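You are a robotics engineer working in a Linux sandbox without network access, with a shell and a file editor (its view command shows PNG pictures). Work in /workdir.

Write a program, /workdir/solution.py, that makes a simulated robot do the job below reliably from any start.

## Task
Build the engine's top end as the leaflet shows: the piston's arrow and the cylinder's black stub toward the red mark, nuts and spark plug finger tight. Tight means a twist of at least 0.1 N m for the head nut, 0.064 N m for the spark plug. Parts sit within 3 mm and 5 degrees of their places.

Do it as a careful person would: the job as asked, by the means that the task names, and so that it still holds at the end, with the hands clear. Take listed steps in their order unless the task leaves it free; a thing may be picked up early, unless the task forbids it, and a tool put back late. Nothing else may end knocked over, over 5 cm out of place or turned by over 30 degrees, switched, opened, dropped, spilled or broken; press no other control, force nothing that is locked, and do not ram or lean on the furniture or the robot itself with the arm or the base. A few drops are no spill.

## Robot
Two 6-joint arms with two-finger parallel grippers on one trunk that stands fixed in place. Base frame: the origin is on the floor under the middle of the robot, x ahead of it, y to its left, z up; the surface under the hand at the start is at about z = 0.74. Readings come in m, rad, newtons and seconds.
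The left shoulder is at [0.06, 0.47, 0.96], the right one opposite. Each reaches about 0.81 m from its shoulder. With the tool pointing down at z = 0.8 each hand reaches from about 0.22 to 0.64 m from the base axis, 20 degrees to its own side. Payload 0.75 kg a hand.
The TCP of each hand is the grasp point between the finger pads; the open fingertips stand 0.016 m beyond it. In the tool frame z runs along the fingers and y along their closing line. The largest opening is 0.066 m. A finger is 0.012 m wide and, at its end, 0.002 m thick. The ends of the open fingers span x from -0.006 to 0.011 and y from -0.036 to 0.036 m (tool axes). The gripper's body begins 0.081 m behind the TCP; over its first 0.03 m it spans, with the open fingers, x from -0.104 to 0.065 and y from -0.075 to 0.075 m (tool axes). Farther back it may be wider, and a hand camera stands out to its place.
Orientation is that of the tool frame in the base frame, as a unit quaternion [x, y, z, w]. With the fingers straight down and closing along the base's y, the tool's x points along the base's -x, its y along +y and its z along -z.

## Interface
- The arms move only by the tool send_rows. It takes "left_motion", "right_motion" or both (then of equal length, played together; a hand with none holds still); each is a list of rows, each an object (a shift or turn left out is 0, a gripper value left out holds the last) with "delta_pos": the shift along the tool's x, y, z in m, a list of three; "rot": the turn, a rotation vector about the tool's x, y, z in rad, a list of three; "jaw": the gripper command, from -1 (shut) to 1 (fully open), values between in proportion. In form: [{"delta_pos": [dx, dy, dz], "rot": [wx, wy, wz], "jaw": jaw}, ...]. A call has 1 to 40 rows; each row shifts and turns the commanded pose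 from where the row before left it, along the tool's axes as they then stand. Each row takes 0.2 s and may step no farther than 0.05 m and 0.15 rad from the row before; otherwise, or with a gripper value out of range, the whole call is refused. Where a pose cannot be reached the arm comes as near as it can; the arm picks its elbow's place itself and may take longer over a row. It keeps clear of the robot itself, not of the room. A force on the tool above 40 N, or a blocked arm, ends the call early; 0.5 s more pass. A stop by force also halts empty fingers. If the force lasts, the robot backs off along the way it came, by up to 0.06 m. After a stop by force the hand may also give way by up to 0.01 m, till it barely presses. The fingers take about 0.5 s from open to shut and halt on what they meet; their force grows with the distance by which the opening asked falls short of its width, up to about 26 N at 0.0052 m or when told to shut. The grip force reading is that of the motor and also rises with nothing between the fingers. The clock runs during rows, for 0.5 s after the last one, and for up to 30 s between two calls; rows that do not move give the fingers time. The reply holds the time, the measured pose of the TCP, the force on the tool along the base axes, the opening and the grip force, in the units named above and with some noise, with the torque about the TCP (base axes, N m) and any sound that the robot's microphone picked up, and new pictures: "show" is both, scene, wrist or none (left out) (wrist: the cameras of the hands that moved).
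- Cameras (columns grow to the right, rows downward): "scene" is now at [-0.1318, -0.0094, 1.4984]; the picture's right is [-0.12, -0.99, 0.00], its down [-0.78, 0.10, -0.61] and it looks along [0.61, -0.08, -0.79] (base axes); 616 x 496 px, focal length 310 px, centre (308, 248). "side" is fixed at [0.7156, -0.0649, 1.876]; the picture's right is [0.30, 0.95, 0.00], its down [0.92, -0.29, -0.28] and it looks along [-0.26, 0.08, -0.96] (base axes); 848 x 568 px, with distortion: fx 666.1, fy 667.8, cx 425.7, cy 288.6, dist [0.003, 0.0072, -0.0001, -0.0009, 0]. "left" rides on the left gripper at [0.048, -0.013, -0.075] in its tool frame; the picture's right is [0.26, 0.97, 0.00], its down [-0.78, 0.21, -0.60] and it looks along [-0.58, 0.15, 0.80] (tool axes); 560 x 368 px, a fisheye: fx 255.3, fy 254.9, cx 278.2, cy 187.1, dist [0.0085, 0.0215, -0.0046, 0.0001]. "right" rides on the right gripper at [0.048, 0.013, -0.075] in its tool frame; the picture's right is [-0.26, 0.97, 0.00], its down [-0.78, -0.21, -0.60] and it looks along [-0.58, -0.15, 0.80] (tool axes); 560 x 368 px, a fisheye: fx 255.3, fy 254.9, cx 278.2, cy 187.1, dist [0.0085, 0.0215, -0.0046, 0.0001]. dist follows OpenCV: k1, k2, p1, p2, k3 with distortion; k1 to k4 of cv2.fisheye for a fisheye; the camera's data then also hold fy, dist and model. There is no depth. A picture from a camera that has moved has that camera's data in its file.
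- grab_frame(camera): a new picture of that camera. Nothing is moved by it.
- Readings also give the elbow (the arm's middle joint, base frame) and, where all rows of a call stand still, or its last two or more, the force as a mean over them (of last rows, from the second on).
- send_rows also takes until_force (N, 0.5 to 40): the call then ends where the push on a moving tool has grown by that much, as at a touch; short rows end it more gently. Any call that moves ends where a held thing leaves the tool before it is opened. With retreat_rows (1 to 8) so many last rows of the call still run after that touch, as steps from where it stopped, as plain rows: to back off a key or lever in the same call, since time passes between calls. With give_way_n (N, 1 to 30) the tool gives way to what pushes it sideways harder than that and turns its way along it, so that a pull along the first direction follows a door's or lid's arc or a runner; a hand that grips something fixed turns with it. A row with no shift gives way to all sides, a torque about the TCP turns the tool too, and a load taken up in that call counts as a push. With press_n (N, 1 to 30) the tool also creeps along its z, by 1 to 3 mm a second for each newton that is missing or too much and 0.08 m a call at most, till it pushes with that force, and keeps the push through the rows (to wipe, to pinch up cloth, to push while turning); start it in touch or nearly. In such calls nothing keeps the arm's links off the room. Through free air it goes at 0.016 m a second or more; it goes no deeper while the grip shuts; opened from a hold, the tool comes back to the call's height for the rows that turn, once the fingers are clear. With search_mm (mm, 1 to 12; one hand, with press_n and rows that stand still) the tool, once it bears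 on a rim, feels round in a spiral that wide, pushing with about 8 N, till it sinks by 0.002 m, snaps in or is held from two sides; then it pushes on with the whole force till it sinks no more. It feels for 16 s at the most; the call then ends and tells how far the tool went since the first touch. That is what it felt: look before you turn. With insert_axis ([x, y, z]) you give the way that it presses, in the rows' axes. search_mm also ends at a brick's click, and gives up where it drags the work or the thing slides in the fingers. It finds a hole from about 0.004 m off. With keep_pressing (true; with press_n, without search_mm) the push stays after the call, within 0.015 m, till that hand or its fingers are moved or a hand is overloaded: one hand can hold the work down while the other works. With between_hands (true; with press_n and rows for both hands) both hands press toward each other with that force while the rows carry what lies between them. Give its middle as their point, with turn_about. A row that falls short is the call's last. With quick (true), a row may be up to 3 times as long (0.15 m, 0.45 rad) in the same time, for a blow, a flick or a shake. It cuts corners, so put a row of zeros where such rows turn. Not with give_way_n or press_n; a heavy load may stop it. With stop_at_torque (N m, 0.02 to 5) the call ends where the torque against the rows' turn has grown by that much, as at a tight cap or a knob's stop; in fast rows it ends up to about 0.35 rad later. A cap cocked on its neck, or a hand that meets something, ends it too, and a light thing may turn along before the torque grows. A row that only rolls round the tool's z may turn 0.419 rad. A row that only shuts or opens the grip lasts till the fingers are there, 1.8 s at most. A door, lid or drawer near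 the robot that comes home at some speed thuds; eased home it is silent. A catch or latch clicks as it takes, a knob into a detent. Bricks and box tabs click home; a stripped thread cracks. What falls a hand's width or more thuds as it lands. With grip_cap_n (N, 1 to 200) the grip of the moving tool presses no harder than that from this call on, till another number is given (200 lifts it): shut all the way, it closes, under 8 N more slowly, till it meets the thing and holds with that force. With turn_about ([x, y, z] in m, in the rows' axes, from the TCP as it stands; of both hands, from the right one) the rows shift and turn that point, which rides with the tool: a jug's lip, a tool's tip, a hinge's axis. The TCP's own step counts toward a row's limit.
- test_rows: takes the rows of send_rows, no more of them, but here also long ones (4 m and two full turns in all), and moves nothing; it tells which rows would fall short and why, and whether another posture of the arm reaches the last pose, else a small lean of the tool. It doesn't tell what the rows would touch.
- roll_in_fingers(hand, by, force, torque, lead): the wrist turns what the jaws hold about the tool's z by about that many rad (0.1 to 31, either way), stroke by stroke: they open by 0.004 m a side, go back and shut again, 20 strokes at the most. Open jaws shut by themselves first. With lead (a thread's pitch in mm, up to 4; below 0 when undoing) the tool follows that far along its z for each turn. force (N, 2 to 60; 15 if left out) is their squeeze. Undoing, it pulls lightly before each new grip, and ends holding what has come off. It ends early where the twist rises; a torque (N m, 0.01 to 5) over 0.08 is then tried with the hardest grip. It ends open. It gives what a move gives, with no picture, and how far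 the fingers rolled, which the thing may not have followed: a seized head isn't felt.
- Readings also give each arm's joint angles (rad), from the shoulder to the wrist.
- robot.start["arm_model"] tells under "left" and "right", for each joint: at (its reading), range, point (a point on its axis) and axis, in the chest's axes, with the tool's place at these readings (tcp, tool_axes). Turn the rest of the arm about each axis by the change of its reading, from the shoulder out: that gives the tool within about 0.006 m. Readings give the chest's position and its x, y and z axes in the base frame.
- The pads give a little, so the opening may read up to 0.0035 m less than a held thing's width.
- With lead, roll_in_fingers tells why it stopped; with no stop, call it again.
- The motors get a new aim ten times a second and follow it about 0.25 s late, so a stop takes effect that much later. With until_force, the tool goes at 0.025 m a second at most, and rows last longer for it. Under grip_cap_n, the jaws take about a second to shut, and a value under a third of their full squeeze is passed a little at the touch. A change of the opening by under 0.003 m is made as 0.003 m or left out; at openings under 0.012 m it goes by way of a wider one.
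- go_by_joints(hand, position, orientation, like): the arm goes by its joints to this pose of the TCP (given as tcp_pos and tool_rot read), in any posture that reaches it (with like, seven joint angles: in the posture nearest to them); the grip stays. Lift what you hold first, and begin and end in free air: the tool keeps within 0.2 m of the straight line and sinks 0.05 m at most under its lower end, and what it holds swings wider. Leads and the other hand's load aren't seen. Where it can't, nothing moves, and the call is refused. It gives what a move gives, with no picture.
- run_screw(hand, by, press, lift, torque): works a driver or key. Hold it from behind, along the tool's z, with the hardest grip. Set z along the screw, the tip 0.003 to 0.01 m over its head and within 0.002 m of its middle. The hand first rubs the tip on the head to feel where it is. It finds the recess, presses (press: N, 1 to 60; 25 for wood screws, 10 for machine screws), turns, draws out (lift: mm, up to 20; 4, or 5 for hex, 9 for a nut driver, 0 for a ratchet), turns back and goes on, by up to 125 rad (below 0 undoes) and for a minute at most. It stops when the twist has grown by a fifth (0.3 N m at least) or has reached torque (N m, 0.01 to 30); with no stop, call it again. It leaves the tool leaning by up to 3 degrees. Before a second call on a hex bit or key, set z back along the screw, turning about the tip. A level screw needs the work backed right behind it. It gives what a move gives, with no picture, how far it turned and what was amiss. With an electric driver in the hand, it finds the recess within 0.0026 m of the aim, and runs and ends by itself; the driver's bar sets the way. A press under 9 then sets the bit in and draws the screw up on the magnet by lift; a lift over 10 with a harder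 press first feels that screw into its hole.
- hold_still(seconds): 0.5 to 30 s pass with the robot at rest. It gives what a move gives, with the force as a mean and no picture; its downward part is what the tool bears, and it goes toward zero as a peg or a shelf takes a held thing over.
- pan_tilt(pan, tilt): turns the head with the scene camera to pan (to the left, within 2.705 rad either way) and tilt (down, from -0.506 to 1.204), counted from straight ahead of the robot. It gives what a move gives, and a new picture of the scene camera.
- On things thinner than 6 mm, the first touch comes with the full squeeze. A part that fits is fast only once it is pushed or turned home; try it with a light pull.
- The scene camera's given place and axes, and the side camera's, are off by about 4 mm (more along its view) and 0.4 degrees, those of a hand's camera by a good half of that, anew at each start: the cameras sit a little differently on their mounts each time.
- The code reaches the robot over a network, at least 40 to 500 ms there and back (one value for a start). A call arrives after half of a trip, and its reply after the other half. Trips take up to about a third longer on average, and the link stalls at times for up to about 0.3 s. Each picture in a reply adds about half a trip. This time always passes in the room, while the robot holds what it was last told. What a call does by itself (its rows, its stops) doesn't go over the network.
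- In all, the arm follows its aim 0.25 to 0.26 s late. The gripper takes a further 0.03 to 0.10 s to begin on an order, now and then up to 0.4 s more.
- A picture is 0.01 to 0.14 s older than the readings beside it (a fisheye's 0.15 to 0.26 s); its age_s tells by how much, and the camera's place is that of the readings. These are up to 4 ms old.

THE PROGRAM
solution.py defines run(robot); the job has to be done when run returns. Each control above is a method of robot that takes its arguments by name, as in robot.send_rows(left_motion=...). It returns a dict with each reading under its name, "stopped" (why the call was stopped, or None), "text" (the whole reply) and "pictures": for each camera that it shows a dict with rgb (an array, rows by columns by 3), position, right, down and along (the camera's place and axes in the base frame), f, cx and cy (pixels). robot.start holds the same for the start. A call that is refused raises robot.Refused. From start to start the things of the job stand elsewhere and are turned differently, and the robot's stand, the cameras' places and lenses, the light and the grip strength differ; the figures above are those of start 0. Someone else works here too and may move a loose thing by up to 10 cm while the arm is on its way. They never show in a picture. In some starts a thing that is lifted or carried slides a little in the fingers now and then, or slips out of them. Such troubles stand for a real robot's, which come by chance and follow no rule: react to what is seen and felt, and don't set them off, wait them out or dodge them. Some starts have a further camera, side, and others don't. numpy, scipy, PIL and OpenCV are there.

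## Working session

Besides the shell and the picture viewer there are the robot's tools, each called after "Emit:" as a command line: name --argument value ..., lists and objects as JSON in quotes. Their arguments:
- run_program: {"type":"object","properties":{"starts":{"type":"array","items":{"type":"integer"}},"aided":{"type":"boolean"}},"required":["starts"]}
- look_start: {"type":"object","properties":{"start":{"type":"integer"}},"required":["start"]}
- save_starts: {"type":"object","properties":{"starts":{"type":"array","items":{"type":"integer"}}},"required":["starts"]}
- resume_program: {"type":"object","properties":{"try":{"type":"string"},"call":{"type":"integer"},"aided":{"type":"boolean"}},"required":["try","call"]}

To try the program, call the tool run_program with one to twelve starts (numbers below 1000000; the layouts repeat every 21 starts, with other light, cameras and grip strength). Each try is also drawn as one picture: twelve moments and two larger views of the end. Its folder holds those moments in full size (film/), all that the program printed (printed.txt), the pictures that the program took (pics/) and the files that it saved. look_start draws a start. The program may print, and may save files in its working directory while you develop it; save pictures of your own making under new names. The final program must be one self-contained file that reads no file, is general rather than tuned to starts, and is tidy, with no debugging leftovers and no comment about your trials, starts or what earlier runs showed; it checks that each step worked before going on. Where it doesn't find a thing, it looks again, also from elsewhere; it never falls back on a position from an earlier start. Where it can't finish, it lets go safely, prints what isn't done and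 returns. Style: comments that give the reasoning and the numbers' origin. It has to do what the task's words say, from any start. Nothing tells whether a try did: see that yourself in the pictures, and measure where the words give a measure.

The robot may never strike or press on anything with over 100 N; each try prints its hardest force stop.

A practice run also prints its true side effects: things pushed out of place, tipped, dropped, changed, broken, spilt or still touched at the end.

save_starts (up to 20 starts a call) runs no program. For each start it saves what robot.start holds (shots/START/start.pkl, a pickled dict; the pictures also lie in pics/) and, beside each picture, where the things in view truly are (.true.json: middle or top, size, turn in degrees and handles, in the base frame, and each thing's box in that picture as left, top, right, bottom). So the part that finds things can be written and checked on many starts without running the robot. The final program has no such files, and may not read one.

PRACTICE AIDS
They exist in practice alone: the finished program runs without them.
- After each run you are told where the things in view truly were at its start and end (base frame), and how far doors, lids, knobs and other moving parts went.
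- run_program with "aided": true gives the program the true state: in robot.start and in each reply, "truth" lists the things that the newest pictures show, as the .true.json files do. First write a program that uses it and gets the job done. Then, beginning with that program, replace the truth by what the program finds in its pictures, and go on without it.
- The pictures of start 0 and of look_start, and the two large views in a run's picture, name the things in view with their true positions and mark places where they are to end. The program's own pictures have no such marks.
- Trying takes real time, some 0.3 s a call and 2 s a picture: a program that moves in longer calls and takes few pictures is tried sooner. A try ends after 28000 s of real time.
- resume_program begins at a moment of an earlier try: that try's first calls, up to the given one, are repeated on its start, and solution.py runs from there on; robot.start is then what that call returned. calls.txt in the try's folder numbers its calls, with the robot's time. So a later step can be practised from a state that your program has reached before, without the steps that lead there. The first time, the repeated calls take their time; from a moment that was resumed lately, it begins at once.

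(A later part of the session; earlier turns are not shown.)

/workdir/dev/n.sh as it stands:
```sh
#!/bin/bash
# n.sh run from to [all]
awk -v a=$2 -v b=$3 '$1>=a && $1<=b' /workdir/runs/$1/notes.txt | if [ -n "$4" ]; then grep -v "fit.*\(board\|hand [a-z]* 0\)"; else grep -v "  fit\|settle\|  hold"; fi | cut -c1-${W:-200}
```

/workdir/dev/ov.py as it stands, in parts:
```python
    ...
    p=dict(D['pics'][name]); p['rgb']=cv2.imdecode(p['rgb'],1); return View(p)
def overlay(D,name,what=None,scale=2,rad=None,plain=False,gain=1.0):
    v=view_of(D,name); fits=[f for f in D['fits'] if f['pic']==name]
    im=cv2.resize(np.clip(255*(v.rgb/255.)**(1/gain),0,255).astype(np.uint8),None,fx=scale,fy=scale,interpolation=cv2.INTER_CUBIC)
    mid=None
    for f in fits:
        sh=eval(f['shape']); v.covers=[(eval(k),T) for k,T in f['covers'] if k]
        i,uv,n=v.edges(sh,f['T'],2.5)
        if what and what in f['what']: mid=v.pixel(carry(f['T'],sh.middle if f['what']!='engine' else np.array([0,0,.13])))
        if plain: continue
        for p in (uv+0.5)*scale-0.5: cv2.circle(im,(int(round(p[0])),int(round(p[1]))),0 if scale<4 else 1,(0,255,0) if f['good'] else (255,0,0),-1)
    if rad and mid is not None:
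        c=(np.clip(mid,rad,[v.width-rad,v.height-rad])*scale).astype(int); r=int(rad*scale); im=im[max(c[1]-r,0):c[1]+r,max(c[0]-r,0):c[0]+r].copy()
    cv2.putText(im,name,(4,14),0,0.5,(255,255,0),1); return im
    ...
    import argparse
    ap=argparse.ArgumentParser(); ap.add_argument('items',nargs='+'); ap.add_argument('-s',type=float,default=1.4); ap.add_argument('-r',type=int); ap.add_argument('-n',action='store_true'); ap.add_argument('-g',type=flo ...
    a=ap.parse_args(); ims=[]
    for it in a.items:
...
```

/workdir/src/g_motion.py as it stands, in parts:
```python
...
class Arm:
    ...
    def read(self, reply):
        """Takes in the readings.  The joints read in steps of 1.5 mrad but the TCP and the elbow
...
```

```bash
cd /workdir; dev/n.sh 016_start1 88 400 | head -120
```

```text
  88  261 placed [0.5 -0.2 0.3 -0.3 -0.1 -0.2] TRUE [-3. -1. 93.] yaw -90.0/90 tilt 0/0 est-true [ 1.1 -2.9  0.6]
  88  261 SNAP s2
  88  261 ===== the piston
  91  274   inspect 091_right piston 0.31 False False
  93  281   inspect 093_right piston 0.39 False False
  95  291   inspect 095_right piston 0.58 True [14.699 26.187]
  97  301   inspect 097_right piston 0.66 True [4.925 8.023]
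  99  308   inspect 099_right piston 0.48 True [  1.324 179.014]
 101  318   inspect 101_right piston 0.60 True [  4.317 178.918]
 103  326   spotted 103_right piston 0.76 TRUE [  8. -88.  21.] yaw -133.0/-132 tilt 14/21 est-true [ 2.7 -0.7 -2.5]
 105  332   inspect 105_right piston 0.57 True [3.815 6.011]
 107  339   inspect 107_right piston 0.60 True [0.659 2.597]
 107  339 plan piston direct 3.058 2.484 [0.3, 0.3] -> 3.058 right False TRUE [  9. -88.  21.] yaw -133.0/-133 tilt 14/15 est-true [-0.5 -1.9 -0. ]
 117  364 grip piston right at[-1.  0. 26.] az180 p15 width 0.0342 off [-0.1 0.4 -0.1 0.4 -0.1 0.1] [-1.3 0.5 0.4 0.4 -0.3 0.1] TRUE [  8. -88.  21.] yaw -133.0/-134 tilt 14/15 est-true [-0.7 -3.   0.
 120  371 bring piston 2.301
 128  403 align [0.3 -0.1 -0.9 -0.1 -0.0 -0.1] TRUE [ -3.  -0. 153.] yaw -90.0/-90 tilt 0/0 est-true [ 0.2 -3.9  0.5]
 130  408 enter piston (0, 0) short 0.7346 [0.5 0.4 -7.3 -0.1 0.1 -0.1] TRUE [ -4.  -0. 142.] yaw -90.0/-90 tilt 0/0 est-true [ 0.7 -4.1  1.2]
 131  411 advance F 0 0 0 [0.2 0.5 1.5 -0.1 0.1 -0.2]
 132  412 advance F 0 0 0 [0.2 0.5 1.0 -0.1 0.2 -0.2]
 133  414 sunk [0.5 0.4 4.8 -0.1 0.1 0.0] TRUE [ -4.  -0. 130.] yaw -90.0/-90 tilt 0/0 est-true [ 0.6 -4.1  0.7]
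 137  423 placed [0.8 -0.1 -0.2 0.1 -0.1 0.5] TRUE [ -3.  -0. 125.] yaw -90.0/-90 tilt 0/0 est-true [ 0.  -3.4  0.7]
 137  423 SNAP s3
 137  423 ===== the wrist pin
 140  434   inspect 140_left pin 0.63 True [1.124 9.24 ]
 142  441   inspect 142_left pin 0.60 True [ 4.416 10.595]
 142  441 plan pin direct 1.365 0.1926 [0.7, inf] -> 1.365 left False TRUE [-264. -103.   25.] yaw -113.0/157 tilt 90/2 est-true [ 1.4 -2.9  1.2]
 152  466 grip pin left at[-10.  -0.  -2.] az180 p-30 width 0.0084 off [-0.2 -0.7 -1.3 -0.1 -0.6 -0.3] [-0.2 -0.4 -0.0 0.0 -0.4 -0.2] TRUE [-263. -103.   25.] yaw -113.0/157 tilt 91/3 est-true [ 1.6 -
 155  472 bring pin 0.3944
 155  472 route fails at 0.025 left [[-0.642  0.795  1.203 -0.08   1.662 -0.254]
 160  491 hole [  1.038 -17.992 125.257] [0.9 -0.3 -0.0 -0.0 0.1 0.4]
 164  505 align [0.4 0.1 -0.0 0.3 0.9 -0.7] TRUE [ -0. -38. 126.] yaw 86.0/-1 tilt 97/15 est-true [ 0.7 -1.3 -1.2]
 165  508 enter pin (0, 0) short 5.787 [1.2 -0.8 -0.7 0.1 0.1 0.2] TRUE [  1. -32. 126.] yaw 87.0/-0 tilt 97/15 est-true [-0.4 -1.3 -1.6]
 169  520 align [-0.3 -0.1 0.1 -0.0 -0.4 -0.1] TRUE [ -0. -37. 126.] yaw 87.0/-0 tilt 96/15 est-true [-1.  -1.5 -1. ]
 170  523 enter pin (0, 0) short 6.397 [0.6 -2.4 -2.4 0.0 0.1 -0.4] TRUE [  3. -33. 124.] yaw 87.0/-1 tilt 97/15 est-true [-0.  -1.4 -0.9]
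 174  534 align [-0.2 -0.1 -0.6 -0.0 -0.2 -0.0] TRUE [ -0. -37. 127.] yaw 87.0/-0 tilt 97/15 est-true [-0.8 -1.6 -1.8]
 175  537 enter pin (0, 0.9) short 6.107 [0.9 -1.9 -1.3 -0.1 0.2 -0.2] TRUE [  3. -33. 125.] yaw 87.0/-0 tilt 97/15 est-true [ 0.3 -0.6 -0.9]
 179  548 align [-0.5 -0.3 0.2 -0.1 -0.1 0.0] TRUE [ -0. -38. 126.] yaw 87.0/-0 tilt 97/15 est-true [-0.2 -1.6 -1.8]
 180  551 enter pin (0, -0.9) short 5.929 [1.1 -2.6 -1.9 -0.1 0.3 -0.3] TRUE [  3. -33. 125.] yaw 87.0/-1 tilt 97/15 est-true [ 0.4 -1.4 -1.4]
 186  570 align [-0.1 0.0 0.4 -0.1 -0.3 0.3] TRUE [ -1. -37. 127.] yaw 87.0/0 tilt 97/15 est-true [-0.7 -1.4 -1.8]
 187  574 enter pin (0.9, 0) short 6.046 [1.0 -1.4 -1.6 0.2 0.2 -0.1] TRUE [  2. -33. 125.] yaw 87.0/-0 tilt 97/15 est-true [ 0.3 -1.2 -1.4]
 193  593 align [-0.4 1.0 -0.2 -0.1 -0.1 -0.2] TRUE [ -0. -38. 126.] yaw 87.0/-0 tilt 97/15 est-true [-0.  -1.4 -1.6]
 197  606 align [-0.2 -0.2 -0.0 -0.1 -0.0 -0.2] TRUE [  1. -38. 127.] yaw 87.0/-0 tilt 97/15 est-true [ 0.2 -1.5 -2.2]
 198  610 enter pin (-0.9, 0) short 6.096 [0.9 -2.9 -1.4 0.0 0.4 0.0] TRUE [  3. -33. 126.] yaw 87.0/-0 tilt 97/15 est-true [ 0.3 -1.6 -1.8]
 199  612 TROUBLE the pin doesn't go in
 201  615 bring pin 0.6322
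 205  623 hole [  1.014 -17.726 125.097] [0.8 -0.0 -0.2 0.0 0.2 0.4]
 208  634 align [-0.3 -0.6 0.0 -0.0 -1.1 0.2] TRUE [ -0. -38. 125.] yaw 90.0/0 tilt 90/30 est-true [ 0.3 -1.7 -0. ]
 209  638 enter pin (0, 0) short 4.652 [2.3 0.1 -1.6 -0.0 -0.1 0.6] TRUE [ -0. -31. 124.] yaw 91.0/0 tilt 90/30 est-true [-0.1 -2.  -0.7]
 213  649 align [0.1 -0.4 0.1 0.2 -0.3 -0.1] TRUE [ -1. -37. 125.] yaw 90.0/-0 tilt 89/30 est-true [-0.4 -2.5 -0.1]
 214  652 enter pin (0, 0) short 4.348 [2.7 0.5 -2.5 0.3 0.1 0.2] TRUE [ -0. -31. 123.] yaw 92.0/-0 tilt 88/30 est-true [ 0.2 -2.1 -0.7]
 218  663 align [0.0 -0.3 0.6 -0.1 -1.3 0.2] TRUE [ -1. -38. 127.] yaw 92.0/1 tilt 87/30 est-true [ 0.5 -2.2 -0.8]
 223  680 align [0.7 0.8 -0.6 0.2 0.6 -0.1] TRUE [ -1. -37. 125.] yaw 91.0/-1 tilt 88/30 est-true [ 0.2 -1.8 -0.4]
 227  693 align [0.4 0.3 0.0 0.2 -1.0 0.4] TRUE [ -1. -37. 126.] yaw 92.0/1 tilt 88/30 est-true [-0.1 -1.9 -0.6]
 228  697 enter pin (0, 0.9) short 5.861 [1.1 -1.1 -1.9 0.3 0.4 0.2] TRUE [  1. -32. 124.] yaw 91.0/-0 tilt 88/30 est-true [-0.3 -2.1 -0.4]
 234  715 align [0.6 -1.4 -0.1 0.2 0.3 -0.2] TRUE [ -0. -37. 125.] yaw 91.0/-1 tilt 88/30 est-true [ 0.1 -2.4 -0.6]
 239  732 align [-0.3 0.8 0.5 0.0 0.1 0.0] TRUE [ -2. -38. 124.] yaw 92.0/-0 tilt 87/30 est-true [ 0.2 -2.2 -0.2]
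 242  742 align [0.5 0.3 -0.4 0.0 -0.6 0.0] TRUE [ -1. -37. 124.] yaw 92.0/0 tilt 87/30 est-true [-0.  -2.1 -0.7]
 243  745 enter pin (0, -0.9) short 4.886 [2.1 0.2 -3.4 0.3 0.1 0.2] TRUE [ -0. -32. 122.] yaw 92.0/-0 tilt 87/30 est-true [ 0.6 -2.7 -0.4]
 247  755 align [0.3 -0.3 0.1 -0.0 0.1 -0.1] TRUE [ -2. -37. 125.] yaw 92.0/-0 tilt 86/30 est-true [-0.3 -2.4 -0.1]
 249  760 enter pin (0.9, 0) short 0.8244 [6.2 0.0 -1.4 0.2 0.2 0.2] TRUE [ -1. -27. 124.] yaw 92.0/-0 tilt 86/30 est-true [-0.3 -2.8 -0.6]
 250  763 advance F 0 0 0 [-0.7 0.3 -2.1 0.3 0.2 0.1]
 251  764 pin in [-0.5 0.4 -2.3 0.3 0.3 0.1] TRUE [ -2. -18. 123.] yaw 92.0/-0 tilt 86/30 est-true [ 0.2 -3.  -0.4] TRUE [ -2.  -0. 125.] yaw -89.0/-90 tilt 0/0 est-true [ 0.1 -3.3  0.8]
 261  793 TROUBLE the pin isn't to be seen on the engine
 304  916   spotted 304_right plug 0.67 TRUE [100. -27.  11.] yaw 119.0/128 tilt 79/71 est-true [ 0.  -2.8  3.7]
 304  916   spotted 304_right nut 0.54 TRUE [ 399. -157.    8.] yaw -94.0/-3 tilt 0/91 est-true [-1.2  9.   9.6]
 304  916   spotted 304_right nut 0.57 TRUE [ 224. -180.    8.] yaw 51.0/18 tilt 0/3 est-true [0.1 2.  9.8]
 304  916   spotted 304_right nut 0.82 TRUE [  68. -148.    8.] yaw 32.0/60 tilt 0/2 est-true [-0.3 -2.4  7.9]
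 306  922   spotted 306_right nut 0.59 TRUE [ 445. -124.    8.] yaw 68.0/42 tilt 0/11 est-true [-3.   0.5 10.7]
 308  927   spotted 308_right head 0.59 TRUE [308. 192.  10.] yaw 68.0/67 tilt 0/1 est-true [-3.  -3.7  3.2]
 310  933   spotted 310_right head gasket 0.72 TRUE [198. -81.  23.] yaw -91.0/89 tilt 0/1 est-true [-0.1 -4.9 -1.5]
 315  947   spotted 315_left cylinder 0.79 TRUE [-294.   85.   36.] yaw -28.0/-28 tilt 0/1 est-true [-3.8 -0.2  3.8]
 342 1022 TROUBLE the pin isn't to be found
 350 1047   spotted 350_right nut 0.53 TRUE [ 399. -157.    8.] yaw -94.0/57 tilt 0/90 est-true [ 4.2  8.  11.4]
 386 1150   spotted 386_right plug 0.65 TRUE [100. -27.  11.] yaw 119.0/23 tilt 79/78 est-true [ 0.  -2.9  2.9]
 386 1150   spotted 386_right nut 0.56 TRUE [ 225. -180.    8.] yaw 51.0/11 tilt 0/5 est-true [0.1 2.2 9.9]
 386 1150   spotted 386_right nut 0.67 TRUE [  68. -148.    8.] yaw 32.0/-0 tilt 0/3 est-true [ 0.4 -2.   7.6]
 388 1156   spotted 388_right nut 0.58 TRUE [ 445. -124.    8.] yaw 68.0/2 tilt 0/14 est-true [-3.1 -1.   9.7]
 388 1156   spotted 388_right nut 0.67 TRUE [ 399. -157.    8.] yaw -94.0/-1 tilt 0/4 est-true [-2.8 -0.2  9. ]
 390 1161   spotted 390_right head 0.62 TRUE [307. 192.   9.] yaw 68.0/67 tilt 0/1 est-true [-3.  -4.4  3. ]
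 392 1168   spotted 392_right head gasket 0.74 TRUE [198. -81.  22.] yaw -91.0/89 tilt 0/1 est-true [ 0.1 -5.6 -1.9]
 397 1183   spotted 397_left cylinder 0.79 TRUE [-294.   85.   35.] yaw -28.0/-28 tilt 0/1 est-true [-3.4 -0.4  3.6]
```

```bash
cd /workdir; W=150 dev/n.sh 016_start1 152 166 all; W=150 dev/n.sh 016_start1 250 262 all; OMP_NUM_THREADS=1 python dev/ov.py 016_start1 164 208 255 -w pin -s 3.2 -r 85 -g 1.2
```

```text
 152  466 grip pin left at[-10.  -0.  -2.] az180 p-30 width 0.0084 off [-0.2 -0.7 -1.3 -0.1 -0.6 -0.3] [-0.2 -0.4 -0.0 0.0 -0.4 -0.2] TRUE [-263. -103
 155  472   fit 155_left pin 0.72 n60 s0.8  [0.1 -0.1 0.6 0.1 -0.1 0.2]
 155  472   hold [0.72  0.827]  [0.1 -0.1 0.6 0.1 -0.1 0.2]
 155  472 bring pin 0.3944
 155  472 route fails at 0.025 left [[-0.642  0.795  1.203 -0.08   1.662 -0.254]
 159  489   fit 159_left engine 0.54 n343 s2.1  [-0.7 0.5 -0.6 0.2 0.2 0.3]
 159  489   fit 159_right engine 0.63 n350 s1.3  [-0.4 -0.4 0.4 0.0 -0.1 -0.0]
 159  489   fit 159_left pin 0.51 n56 s3.4  [-0.2 2.2 -3.6 -2.3 -5.7 1.4]
 159  489   fit 159_right pin 0.37 n37 s2.1  [-0.2 0.2 1.9 -0.0 -0.4 0.1]
 159  489   hold [0.46  0.583] SLID [-0.5 2.3 -1.9 -2.3 -6.1 1.6]
 160  491   fit 160_left engine 0.50 n352 s1.7  [0.2 0.1 0.3 0.1 0.0 0.1]
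 160  491   fit 160_right engine 0.62 n342 s1.4  [-0.1 0.0 -0.1 0.1 -0.2 -0.0]
 160  491   fit 160_left piston 0.62 n154 s2.3  [0.0 -0.2 0.7 -0.0 0.2 0.0]
 160  491   fit 160_right piston 0.72 n127 s1.7  [0.3 -0.1 -0.3 -0.1 0.1 -0.1]
 160  491 hole [  1.038 -17.992 125.257] [0.9 -0.3 -0.0 -0.0 0.1 0.4]
 163  504   settle left 3 calls True [-0.3 -0.5 -0.3 0.2 -0.3 0.0]
 164  505   fit 164_left engine 0.56 n329 s1.0  [0.6 0.2 0.4 0.0 -0.0 0.1]
 164  505   fit 164_right engine 0.62 n358 s1.7  [-0.0 0.3 0.1 0.1 -0.1 -0.1]
 164  505   fit 164_left pin 0.55 n57 s1.2  [0.8 0.3 0.0 -0.0 -0.1 -0.4]
 164  505   fit 164_right pin 0.42 n23 s2.1  [-0.2 0.1 1.0 0.1 1.2 -0.3]
 164  505   hold [0.54  0.646]  [0.6 0.3 0.9 0.0 1.0 -0.6]
 164  505 align [0.4 0.1 -0.0 0.3 0.9 -0.7] TRUE [ -0. -38. 126.] yaw 86.0/-1 tilt 97/15 est-true [ 0.7 -1.3 -1.2]
 165  508 enter pin (0, 0) short 5.787 [1.2 -0.8 -0.7 0.1 0.1 0.2] TRUE [  1. -32. 126.] yaw 87.0/-0 tilt 97/15 est-true [-0.4 -1.3 -1.6]
 250  763 advance F 0 0 0 [-0.7 0.3 -2.1 0.3 0.2 0.1]
 251  764   fit 251_left engine 0.50 n481 s1.0  [0.0 -0.0 0.3 0.1 0.0 0.0]
 251  764   fit 251_right engine 0.61 n344 s1.5  [-0.1 -0.1 0.1 0.0 -0.1 -0.1]
 251  764   fit 251_left pin 0.54 n32 s0.6  [-0.4 -0.1 0.1 0.0 -0.2 -0.1]
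 251  764   fit 251_right pin 0.00 n3 s0.0 BAD [0.0 0.0 0.0 0.0 0.0 0.0]
 251  764   hold [0.48  0.545]  [-0.4 -0.1 0.1 0.0 -0.2 -0.1]
 251  764 pin in [-0.5 0.4 -2.3 0.3 0.3 0.1] TRUE [ -2. -18. 123.] yaw 92.0/-0 tilt 86/30 est-true [ 0.2 -3.  -0.4] TRUE [ -2.  -0. 125.] yaw -89.0/-9
 255  773   fit 255_left engine 0.59 n409 s1.4  [-0.2 -0.4 -0.7 0.0 0.1 0.0]
 255  773   fit 255_right engine 0.62 n345 s1.5  [-0.1 -0.0 0.1 0.0 -0.2 -0.0]
 255  773   fit 255_left pin 0.28 n37 s1.0 BAD [-0.1 -1.2 -0.3 0.0 -1.1 0.3]
 255  773   fit 255_right pin 0.00 n9 s0.0 BAD [0.0 0.0 0.0 0.0 0.0 0.0]
 259  788   fit 259_left engine 0.59 n400 s2.4  [-0.6 0.2 -0.0 -0.3 0.2 0.2]
 259  788   fit 259_left pin 0.38 n26 s0.4 BAD [0.1 0.1 -0.6 0.0 -0.1 -0.2]
 261  793   fit 261_left engine 0.64 n485 s1.9  [0.4 0.8 -0.2 0.1 0.1 0.0]
 261  793   fit 261_left pin 0.36 n34 s1.6 BAD [-1.2 -1.1 -1.4 0.0 0.1 1.7]
 261  793 TROUBLE the pin isn't to be seen on the engine
```

View /workdir/view/a.png

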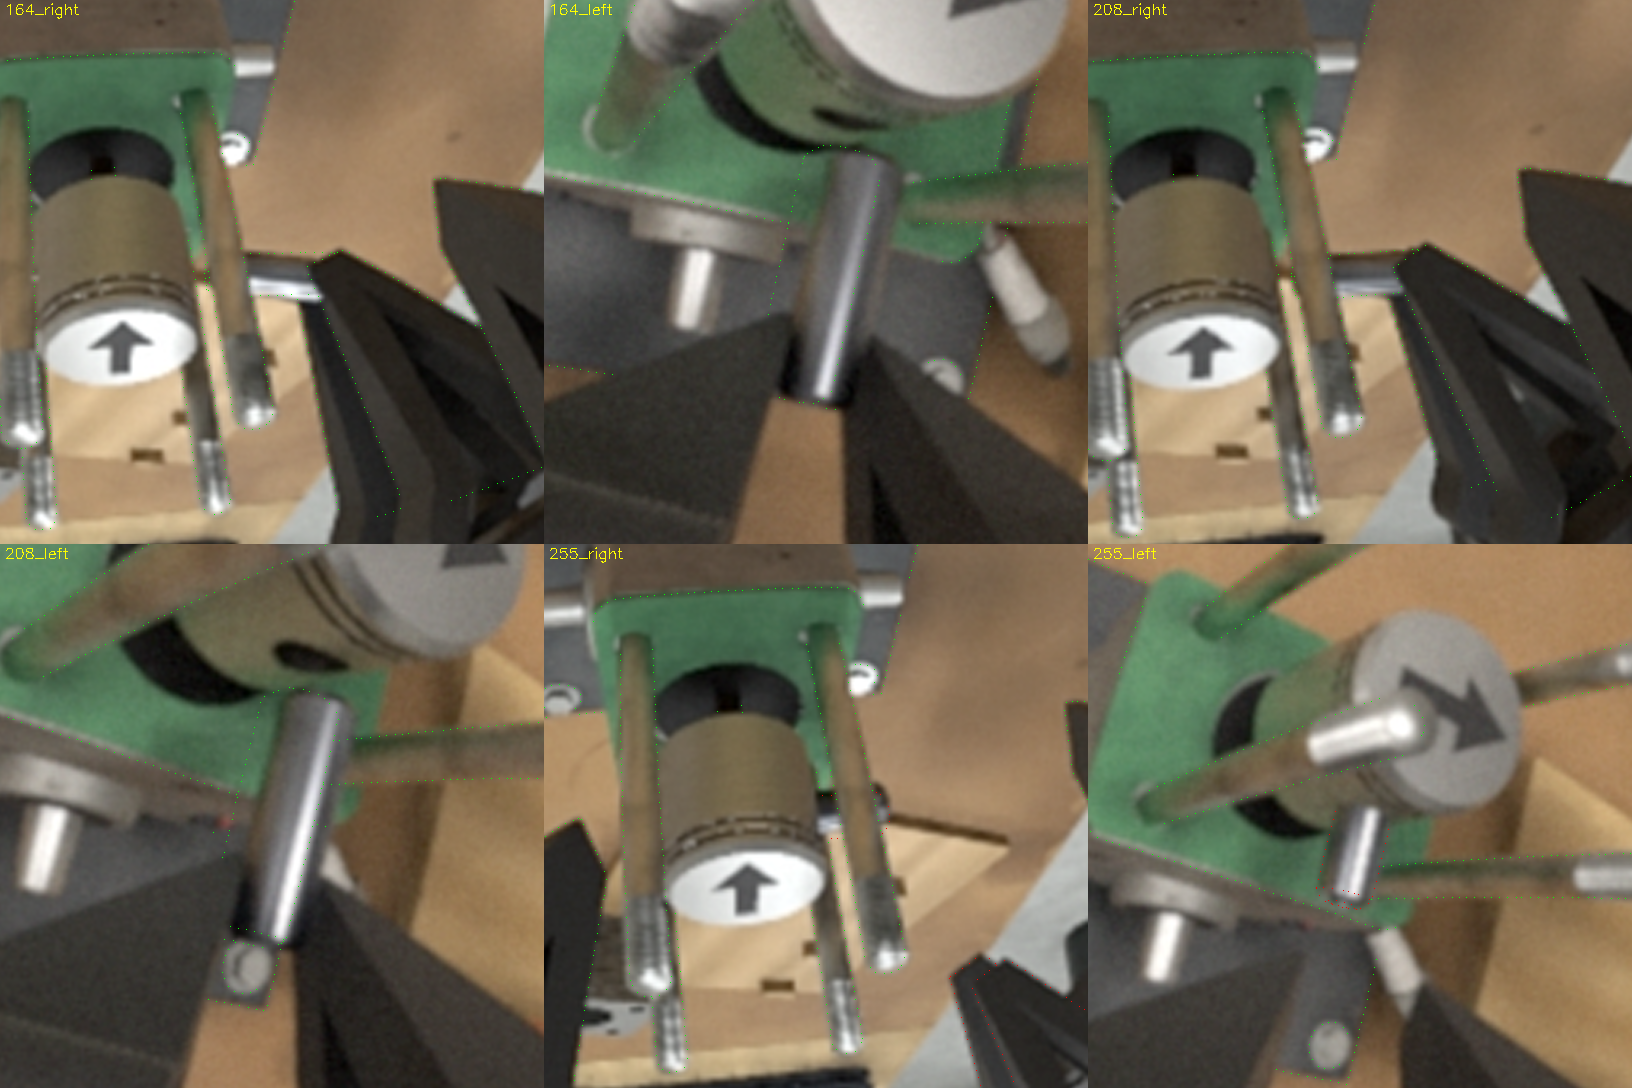

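```bash
cd /workdir; python - <<'E'
s=open('dev/ov.py').read()
s=s.replace("        if plain: continue\n","        if plain or (ONLY and what not in f['what']): continue\n").replace("def overlay(","ONLY=False\ndef overlay(")
s=s.replace("ap.add_argument('-w')","ap.add_argument('-w'); ap.add_argument('-o',action='store_true')").replace("a=ap.parse_args(); ims=[]","a=ap.parse_args(); ims=[]; ONLY=a.o")
s=s.replace("0 if scale<4 else 1,","0 if scale<3 else 1,")
open('dev/ov.py','w').write(s)
E
OMP_NUM_THREADS=1 python dev/ov.py 016_start1 155_left 159 164 208 255_left -w pin -s 3.8 -r 55 -g 1.3 -o
```

```text
(no output)
```

View /workdir/view/a.png

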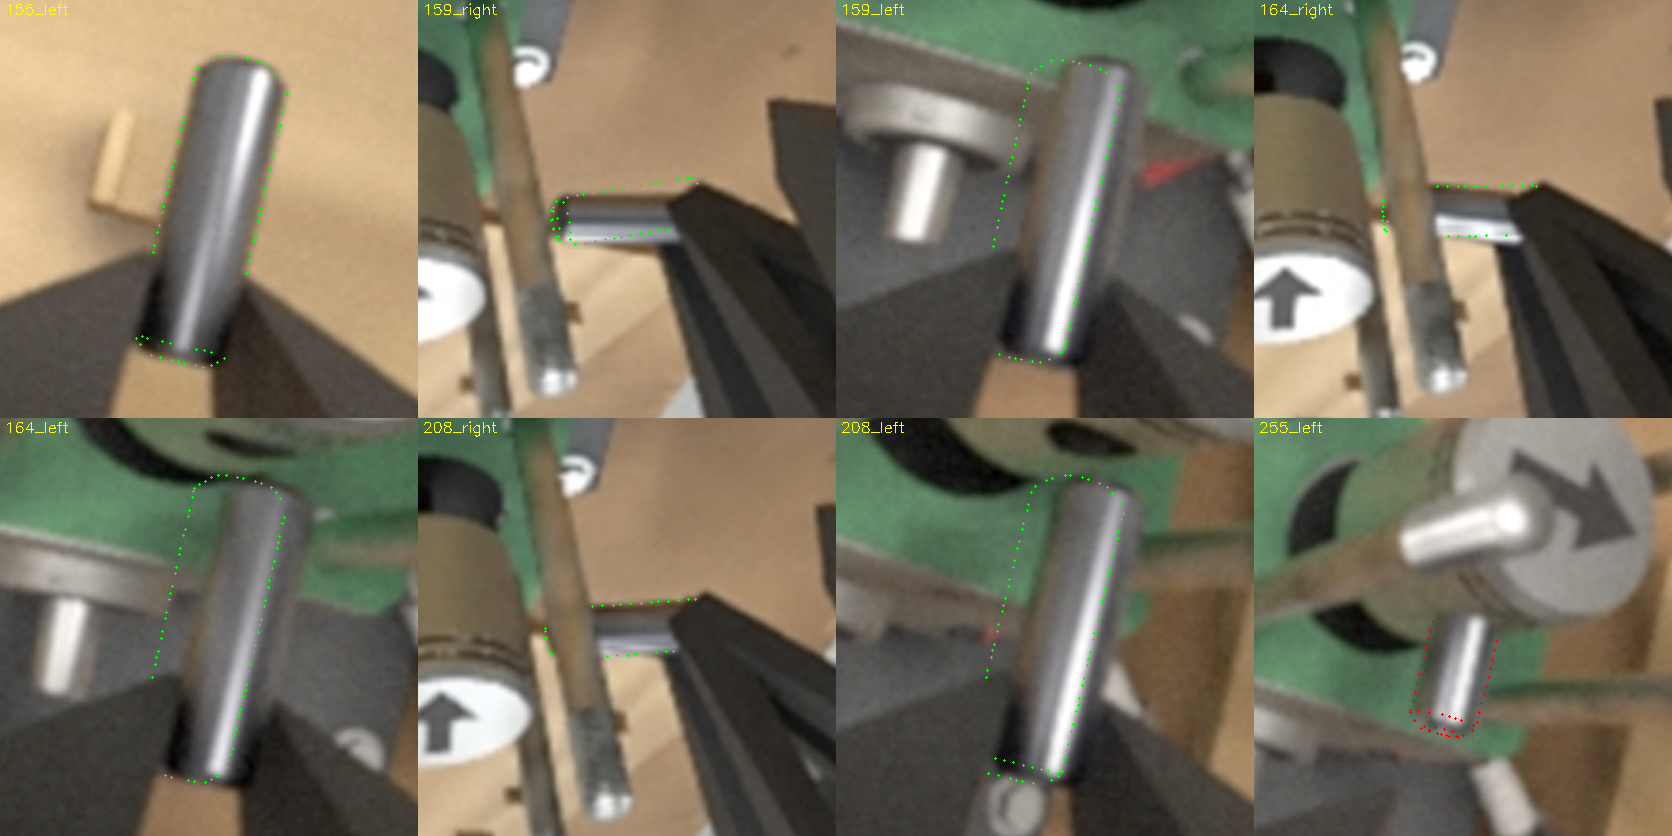

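```bash
cd /workdir; for r in runs/01[3-6]_*; do n=$(grep -c " hold " $r/notes.txt); grep -H "SLID\|slipped" $r/notes.txt | sed 's/runs.//; s/.notes.txt//' | cut -c1-120; done | head -90; grep -h " hold " runs/01[3-6]_*/notes.txt | wc -l
```

```text
016_start0: 112  269 TROUBLE the piston has slipped out
016_start0: 424 1058 TROUBLE the head has slipped out
016_start0: 747 2020   hold [0.436 0.565] SLID [0.8 -0.3 -3.3 -1.2 -3.3 -2.0]
016_start0:1057 2911   hold [0.329 0.495] SLID [4.9 -2.7 -0.9 -0.0 -1.3 13.4]
016_start1: 159  489   hold [0.46  0.583] SLID [-0.5 2.3 -1.9 -2.3 -6.1 1.6]
016_start1: 204  620   hold [0.444 0.591] SLID [0.6 -0.2 2.1 0.3 7.8 -1.9]
016_start10: 820 2253 TROUBLE the nut has slipped out
016_start17: 250  618   hold [0.164 0.628] SLID [1.0 -13.1 0.5 -15.0 -0.5 0.9]
016_start20: 149  338 TROUBLE the piston has slipped out
016_start5: 389 1009   hold [0.519 0.692] SLID [-0.6 -0.0 -4.1 2.7 -1.2 -0.6]
016_start5: 966 2866   hold [0.248 0.492] SLID [-4.5 2.6 -0.4 -0.5 -0.6 -10.5]
348
```

```bash
cd /workdir; for r in 016_start20 016_start10 016_start12; do echo == $r; grep "TROUBLE\|=====\|GAVE" runs/$r/notes.txt | cut -c1-100; done; tail -30 runs/016_start20/printed.txt | cut -c1-300
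```

```text
== 016_start20
   0    0 ===== finding the parts
  47  120 ===== the base gasket
 104  239 ===== the piston
 149  338 TROUBLE the piston has slipped out
 190  462 TROUBLE the piston isn't to be found
 230  583 TROUBLE the piston isn't to be found
 274  726 TROUBLE the piston isn't to be found
 274  726 GAVE UP the piston
== 016_start10
   0    0 ===== finding the parts
  40  107 ===== the base gasket
  97  235 ===== the piston
 159  411 ===== the wrist pin
 235  611 ===== the cylinder
 312  803 ===== the head gasket
 347  889 ===== the head
 388  995 ===== head nut 1
 501 1332 ===== head nut 2
 610 1670 ===== head nut 3
 718 1972 ===== head nut 4
 743 2036 TROUBLE the fingers missed the nut
 768 2105 TROUBLE the fingers missed the nut
 793 2174 TROUBLE the fingers missed the nut
 820 2253 TROUBLE the nut has slipped out
 820 2253 GAVE UP head nut 4
== 016_start12
   0    0 ===== finding the parts
  55  162 ===== the base gasket
 182  508 ===== the piston
 247  704 ===== the wrist pin
 301  860 ===== the cylinder
 392 1116 ===== the head gasket
 427 1218 ===== the head
 464 1321 ===== head nut 1
 579 1685 ===== head nut 2
 698 2051 ===== head nut 3
 822 2447 ===== head nut 4
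 847 2523 TROUBLE the fingers missed the nut
 873 2604 TROUBLE the fingers missed the nut
 903 2701 TROUBLE the fingers missed the nut
 932 2795 TROUBLE the fingers missed the nut
 932 2795 GAVE UP head nut 4
trouble: the piston has slipped out
trouble: the piston isn't to be found
trouble: the piston isn't to be found
trouble: the piston isn't to be found
GAVE UP the piston
 275  729 END cpu 110.5
```

```bash
cd /workdir; W=190 dev/n.sh 016_start20 104 200 | cut -c1-190; echo; W=190 dev/n.sh 016_start17 240 256 all| cut -c1-190; echo;  W=190 dev/n.sh 016_start0 100 113 all | tail -8;  W=190 dev/n.sh 016_start0 410 425 | tail
```

```text
 104  239 placed [0.7 0.4 0.2 -0.1 0.0 -0.3] TRUE [-6.  2. 93.] yaw -90.0/89 tilt 0/0 est-true [-2.5 -5.7 -0. ]
 104  239 SNAP s2
 104  239 ===== the piston
 107  248   inspect 107_right piston 0.70 True [1.366 1.617]
 109  251   inspect 109_right piston 0.67 True [0.338 0.381]
 109  251 plan piston direct inf 2.666 [inf, 0.5] -> 3.869 right (array([ 0.348, -0.12 ,  0.74 ]), 60) TRUE [ 65. 112.  17.] yaw 131.0/131 tilt 0/1 est-true [-2.9 -7.4  0.9]
 120  272 grip piston right at[ 0. -1. 26.] az-80 p30 width 0.0342 off [0.2 0.5 -0.5 0.1 0.3 -0.1] [-0.3 1.0 -0.1 -0.1 0.1 0.1] TRUE [ 64. 112.  17.] yaw 131.0/131 tilt 0/0 est-true [-2.9 -8
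 122  276 route fails at 0.025 right [[ 0.401  0.78   1.217  0.375  0.715 -0.721]
 127  293 put at [0.2 -1.6 0.9 -0.5 0.1 -0.0]
 133  302   inspect 133_right piston 0.66 True [3.855 0.377]
 135  309   inspect 135_right piston 0.68 True [0.602 0.334]
 135  309 plan piston direct 3.092 2.666 [0.6, 0.3] -> 3.092 right False TRUE [  22. -157.   17.] yaw 60.0/60 tilt 0/0 est-true [-3.  -3.5  0.1]
 145  330 grip piston right at[ 1.  2. 27.] az60 p55 width 0.0346 off [-0.0 -0.0 -0.3 0.2 0.5 0.3] [-0.1 -0.9 0.7 0.4 0.3 0.4] TRUE [  21. -156.   17.] yaw 60.0/59 tilt 0/0 est-true [-4.  -4
 148  335 bring piston 2.807
 149  338 STOPPED stopped in row 4 (right hand): the held thing left the tool; the commanded pose is now the measured one
 149  338 TEXT stopped in row 4 (right hand): the held thing left the tool; the commanded pose is now the measured one
 149  338 TROUBLE the piston has slipped out
 152  343   spotted 152_right piston 0.60 TRUE [ 52. -88.  17.] yaw 110.0/80 tilt 180/16 est-true [-1.1 -4.4  9.5]
 154  349   inspect 154_right piston 0.54 True [ 15.51  121.416]
 156  355   inspect 156_right piston 0.38 False False
 158  359   inspect 158_right piston 0.39 False False
 158  359 route fails at 0.025 right [[ 0.336  0.813  1.341  0.672  1.343 -2.207]
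 160  371   inspect 160_right piston 0.27 False False
 162  376   spotted 162_right piston 0.53 TRUE [ 52. -88.  17.] yaw 110.0/-99 tilt 180/6 est-true [-3.8 -4.9 10.9]
 164  381   inspect 164_right piston 0.45 True [  7.65  122.422]
 166  387   inspect 166_right piston 0.43 False False
 168  393   inspect 168_right piston 0.50 False False
 170  401   spotted 170_right nut 0.68 TRUE [ 37. -37.  16.] yaw -47.0/38 tilt 0/7 est-true [-6.1 -3.4  2.3]
 170  401   inspect 170_right piston 0.41 False False
 172  406   spotted 172_right piston 0.55 TRUE [ 52. -88.  17.] yaw 110.0/-102 tilt 180/5 est-true [-3.9 -4.4 10.9]
 174  411   inspect 174_right piston 0.44 False False
 176  417   inspect 176_right piston 0.46 True [6.545 6.46 ]
 178  424   inspect 178_right piston 0.53 False False
 180  433   inspect 180_right piston 0.42 False False
 182  438   spotted 182_right piston 0.56 TRUE [ 52. -88.  17.] yaw 110.0/142 tilt 180/8 est-true [-3.8 -4.8 10.4]
 184  442   inspect 184_right piston 0.44 True [7.642 8.276]
 186  448   inspect 186_right piston 0.44 False False
 188  453   inspect 188_right piston 0.44 False False
 190  462   inspect 190_right piston 0.39 False False
 190  462 TROUBLE the piston isn't to be found
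 192  467   spotted 192_right piston 0.54 TRUE [ 52. -88.  17.] yaw 110.0/78 tilt 180/10 est-true [-2.2 -4.6 10.3]
 194  472   inspect 194_right piston 0.42 False False
 196  478   inspect 196_right piston 0.42 True [7.352 9.925]
 198  485   inspect 198_right piston 0.45 True [ 4.494 69.367]
 200  493   inspect 200_right piston 0.52 False False

 240  596 STOPPED stopped in row 3 (left hand): the force on the tool passed its limit at 40 N (the readings are from after the stop); the commanded pose is now the measured one
 240  596 TEXT stops so far: 1, the hardest at 40 N
 240  596 TEXT stopped in row 3 (left hand): the force on the tool passed its limit at 40 N (the readings are from after the stop); the commanded pose is now the measured one
 241  598 STOPPED stopped in row 6 (left hand): the force on the tool passed its limit at 40 N (the readings are from after the stop); the commanded pose is now the measured one
 241  598 TEXT stops so far: 2, the hardest at 40 N
 241  598 TEXT stopped in row 6 (left hand): the force on the tool passed its limit at 40 N (the readings are from after the stop); the commanded pose is now the measured one
 242  599 STOPPED stopped in row 4 (left hand): the force on the tool passed its limit at 40 N (the readings are from after the stop); the commanded pose is now the measured one
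 242  599 TEXT stops so far: 3, the hardest at 40 N
 242  599 TEXT stopped in row 4 (left hand): the force on the tool passed its limit at 40 N (the readings are from after the stop); the commanded pose is now the measured one
 243  601 STOPPED stopped in row 4 (left hand): the force on the tool passed its limit at 40 N (the readings are from after the stop); the commanded pose is now the measured one
 243  601 TEXT stops so far: 4, the hardest at 40 N
 243  601 TEXT stopped in row 4 (left hand): the force on the tool passed its limit at 40 N (the readings are from after the stop); the commanded pose is now the measured one
 244  603 STOPPED stopped in row 6 (left hand): the force on the tool passed its limit at 40 N (the readings are from after the stop); the commanded pose is now the measured one
 244  603 TEXT stops so far: 5, the hardest at 40 N
 244  603 TEXT stopped in row 6 (left hand): the force on the tool passed its limit at 40 N (the readings are from after the stop); the commanded pose is now the measured one
 244  603 TROUBLE the left arm is stopped on its way
 245  605 STOPPED stopped in row 4 (left hand): the force on the tool passed its limit at 40 N (the readings are from after the stop); the commanded pose is now the measured one
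 245  605 TEXT stops so far: 6, the hardest at 40 N
 245  605 TEXT stopped in row 4 (left hand): the force on the tool passed its limit at 40 N (the readings are from after the stop); the commanded pose is now the measured one
 246  606 STOPPED stopped in row 5 (left hand): the force on the tool passed its limit at 40 N (the readings are from after the stop); the commanded pose is now the measured one
 246  606 TEXT stops so far: 7, the hardest at 40 N
 246  606 TEXT stopped in row 5 (left hand): the force on the tool passed its limit at 40 N (the readings are from after the stop); the commanded pose is now the measured one
 247  608 STOPPED stopped in row 6 (left hand): the force on the tool passed its limit at 40 N (the readings are from after the stop); the commanded pose is now the measured one
 247  608 TEXT stops so far: 8, the hardest at 40 N
 247  608 TEXT stopped in row 6 (left hand): the force on the tool passed its limit at 40 N (the readings are from after the stop); the commanded pose is now the measured one
 247  608 TROUBLE the left arm is stopped on its way
 248  610 STOPPED stopped in row 5 (left hand): the force on the tool passed its limit at 40 N (the readings are from after the stop); the commanded pose is now the measured one
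 248  610 TEXT stops so far: 9, the hardest at 40 N
 248  610 TEXT stopped in row 5 (left hand): the force on the tool passed its limit at 40 N (the readings are from after the stop); the commanded pose is now the measured one
 249  617 TEXT stops so far: 9, the hardest at 40 N
 250  618   fit 250_left cylinder 0.61 n402 s1.7  [1.0 -13.1 0.5 -15.0 -0.5 0.9]
 250  618   hold [0.164 0.628] SLID [1.0 -13.1 0.5 -15.0 -0.5 0.9]
 251  624 TEXT stops so far: 9, the hardest at 40 N
 252  628 TEXT stops so far: 9, the hardest at 40 N
 253  630 TEXT stops so far: 9, the hardest at 40 N
 253  630 put at [-1.1 4.7 3.5 0.3 1.2 -0.1]
 254  631 TEXT stops so far: 9, the hardest at 40 N
 255  633 TEXT stops so far: 9, the hardest at 40 N
 256  635 TEXT heard: thud
 256  635 TEXT stops so far: 9, the hardest at 40 N

 100  239   fit 100_left piston 0.68 n166 s1.7  [-0.4 -1.5 0.4 -0.0 0.0 -0.3]
 103  248   settle left 3 calls True [0.4 -0.2 -0.0 -0.1 0.1 0.1]
 104  249   fit 104_left piston 0.56 n197 s1.0  [-0.2 -0.5 -0.1 -0.0 0.1 -0.1]
 107  258   settle left 3 calls True [-0.5 -0.4 1.0 0.0 0.2 0.2]
 109  261 grip piston left at[ 2. -0. 27.] az-10 p50 width 0.0345 off [-0.5 -0.5 -1.0 -0.1 0.2 -0.1] [-1.1 0.6 -0.3 -0.1 0.1 -0.1] TRUE [-129.  154.   17.] yaw 2.0/2 tilt 0/0 est-true [5.9 2
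 112  269 STOPPED stopped in row 14 (left hand): the held thing left the tool; the commanded pose is now the measured one
 112  269 TEXT stopped in row 14 (left hand): the held thing left the tool; the commanded pose is now the measured one
 112  269 TROUBLE the piston has slipped out
 419 1051 TEXT stops so far: 2, the hardest at 40 N
 421 1054 TEXT stops so far: 2, the hardest at 40 N
 422 1055 TEXT stops so far: 2, the hardest at 40 N
 423 1056 TEXT stops so far: 2, the hardest at 40 N
 423 1056 grip head right at[-1.  0.  8.] az180 p30 width 0.0578 off [-0.0 -0.5 -0.1 -0.4 0.1 -0.5] [-0.5 -0.1 0.5 -0.4 0.1 -0.4] TRUE [163.  91.  21.] yaw -33.0/147 tilt 0/0 est-true [ 6.3 
 424 1058 STOPPED stopped in row 7 (right hand): the held thing left the tool; the commanded pose is now the measured one
 424 1058 TEXT stops so far: 2, the hardest at 40 N
 424 1058 TEXT stopped in row 7 (right hand): the held thing left the tool; the commanded pose is now the measured one
 424 1058 TROUBLE the head has slipped out
 425 1061 TEXT stops so far: 2, the hardest at 40 N
```

```bash
cd /workdir; W=230 dev/n.sh 016_start10 718 820 | grep -v "route fails\|stops so far"; W=230 dev/n.sh 016_start12 822 880 | grep -v "route fails\|stops so far"; W=200 dev/n.sh 016_start10 730 743 all | grep "nut\|settle"
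```

```text
 718 1972 forced 0.2486 1 [-0.0 -0.1 0.6 -0.1 0.2 73.5] TRUE [ 25. -22. 171.] yaw 133.0/-17 tilt 0/0 est-true [ 1.4 -0.7  1.1]
 718 1972 SNAP s10
 718 1972 ===== head nut 4
 722 1982   inspect 722_right nut 0.61 True [1.845 4.89 ]
 724 1988   inspect 724_right nut 0.54 True [ 2.343 10.029]
 724 1988 plan nut direct inf 0.02064 [inf, 1.2] -> 5.172 right (array([ 0.317, -0.132,  0.748]), -163) TRUE [273. 108.   8.] yaw -88.0/-90 tilt 90/90 est-true [-1.  -1.8  0.4]
 742 2035 grip nut right at[ 2.  0. 12.] az0 p110 width 0 off [-13.0 2.7 -3.5 -0.8 -1.8 -0.3] [-13.5 2.6 -3.1 -0.9 -1.8 -0.3] TRUE [273. 108.   8.] yaw -88.0/-71 tilt 90/89 est-true [-0.7 -1.9  0.1]
 743 2036 TROUBLE the fingers missed the nut
 747 2046   inspect 747_right nut 0.63 True [2.446 6.458]
 749 2053   inspect 749_right nut 0.65 True [3.027 9.981]
 749 2053 plan nut direct 6.518 0.02067 [inf, 1.1] -> 5.075 right (array([ 0.324, -0.147,  0.748]), 34) TRUE [273. 108.   8.] yaw -88.0/-9 tilt 90/85 est-true [-0.3 -2.2  0.1]
 767 2104 grip nut right at[ 2.  0. 11.] az0 p90 width 0 off [-14.6 0.1 -2.9 -0.0 -2.1 -0.2] [-15.1 0.3 -2.6 -0.1 -2.1 0.0] TRUE [273. 108.   8.] yaw -88.0/-15 tilt 90/87 est-true [-0.5 -2.1  0.4]
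 768 2105 TROUBLE the fingers missed the nut
 772 2115   inspect 772_right nut 0.73 True [3.737 1.28 ]
 774 2119   inspect 774_right nut 0.56 True [5.328 2.191]
 774 2119 plan nut direct inf 0.02074 [inf, 1.1] -> 5.061 right (array([ 0.324, -0.147,  0.748]), 33) TRUE [273. 108.   8.] yaw -88.0/-39 tilt 90/89 est-true [-0.8 -1.4  1. ]
 792 2172 grip nut right at[ 2.  0. 11.] az0 p90 width 0 off [-15.1 0.9 -1.7 -0.2 -2.4 0.2] [-15.4 -0.0 -1.1 -0.2 -2.4 0.2] TRUE [273. 108.   8.] yaw -88.0/-22 tilt 90/88 est-true [-0.8 -1.5  0.9]
 793 2174 TROUBLE the fingers missed the nut
 797 2183   inspect 797_right nut 0.75 True [2.884 0.952]
 799 2188   inspect 799_right nut 0.50 True [3.396 2.504]
 799 2188 plan nut direct inf 0.02072 [inf, 1.1] -> 5.059 right (array([ 0.324, -0.147,  0.748]), 33) TRUE [273. 108.   8.] yaw -88.0/-46 tilt 90/90 est-true [-0.7 -1.3  1. ]
 817 2243 grip nut right at[ 2.  0. 11.] az0 p90 width 0.0122 off [-9.9 1.0 1.3 -0.0 -1.2 -0.1] [-10.6 0.6 1.8 0.1 -1.5 -0.1] TRUE [272. 108.   8.] yaw -85.0/-16 tilt 89/88 est-true [-0.7 -2.4  1.1]
 820 2253 STOPPED stopped in row 7 (right hand): the held thing left the tool; the commanded pose is now the measured one
 820 2253 TEXT stopped in row 7 (right hand): the held thing left the tool; the commanded pose is now the measured one
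 820 2253 TROUBLE the nut has slipped out
 820 2253 GAVE UP head nut 4
 822 2447 forced 0.356 1 [-0.0 0.0 0.3 0.2 0.0 12.1] TRUE [ 27. -27. 171.] yaw -168.0/-78 tilt 0/0 est-true [6.7 1.4 0.8]
 822 2447 SNAP s10
 822 2447 ===== head nut 4
 826 2460   inspect 826_right nut 0.75 True [1.853 3.001]
 828 2466   inspect 828_right nut 0.64 True [2.555 4.468]
 828 2466 plan nut direct 3.693 0.03721 [inf, 0.9] -> 3.693 right False TRUE [427.  42.   5.] yaw 156.0/48 tilt 90/92 est-true [8.4 1.  2.5]
 846 2522 grip nut right at[ 2.  0. 10.] az0 p70 width 0 off [6.9 17.1 -8.3 -1.9 0.7 -1.4] [8.3 15.8 -3.8 -1.6 0.7 -1.6] TRUE [421.  53.   6.] yaw 167.0/80 tilt 90/92 est-true [-2.7 -4.8  1.5]
 847 2523 TROUBLE the fingers missed the nut
 852 2537   inspect 852_right nut 0.60 True [ 8.594 30.3  ]
 854 2546   inspect 854_right nut 0.50 True [ 4.285 17.515]
 854 2546 plan nut direct 8.057 0.03729 [inf, 2.7] -> 8.057 right False TRUE [417.  44.   6.] yaw 165.0/-8 tilt 98/97 est-true [8.  1.2 1.7]
 872 2603 grip nut right at[ 2. -1.  9.] az-30 p70 width 0 off [3.9 18.3 -9.1 -1.9 0.1 -1.8] [6.6 17.1 -2.6 -1.4 0.2 -2.1] TRUE [416.  49.   6.] yaw 164.0/-8 tilt 90/97 est-true [3.  0.1 2.1]
 873 2604 TROUBLE the fingers missed the nut
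 878 2618   inspect 878_right nut 0.37 False False
 880 2623   inspect 880_right nut 0.35 False False
 730 2007   fit 730_right nut 0.51 n62 s1.1  [0.2 -0.2 0.4 0.1 -1.0 0.9]
 733 2015   settle right 3 calls False [10.2 3.5 7.8 0.4 -1.9 0.9]
 734 2016   fit 734_right nut 0.55 n73 s1.1  [0.3 0.1 0.1 0.5 -0.6 0.5]
 737 2025   settle right 3 calls False [11.0 3.6 7.9 0.7 -1.9 0.9]
 740 2033   settle right 3 calls False [11.3 3.8 7.8 0.7 -1.7 0.7]
 742 2035 grip nut right at[ 2.  0. 12.] az0 p110 width 0 off [-13.0 2.7 -3.5 -0.8 -1.8 -0.3] [-13.5 2.6 -3.1 -0.9 -1.8 -0.3] TRUE [273. 108.   8.] yaw -88.0/-71 tilt 90/89 est-true [-0.7 -1.9  0.1]
 743 2036 TROUBLE the fingers missed the nut
```

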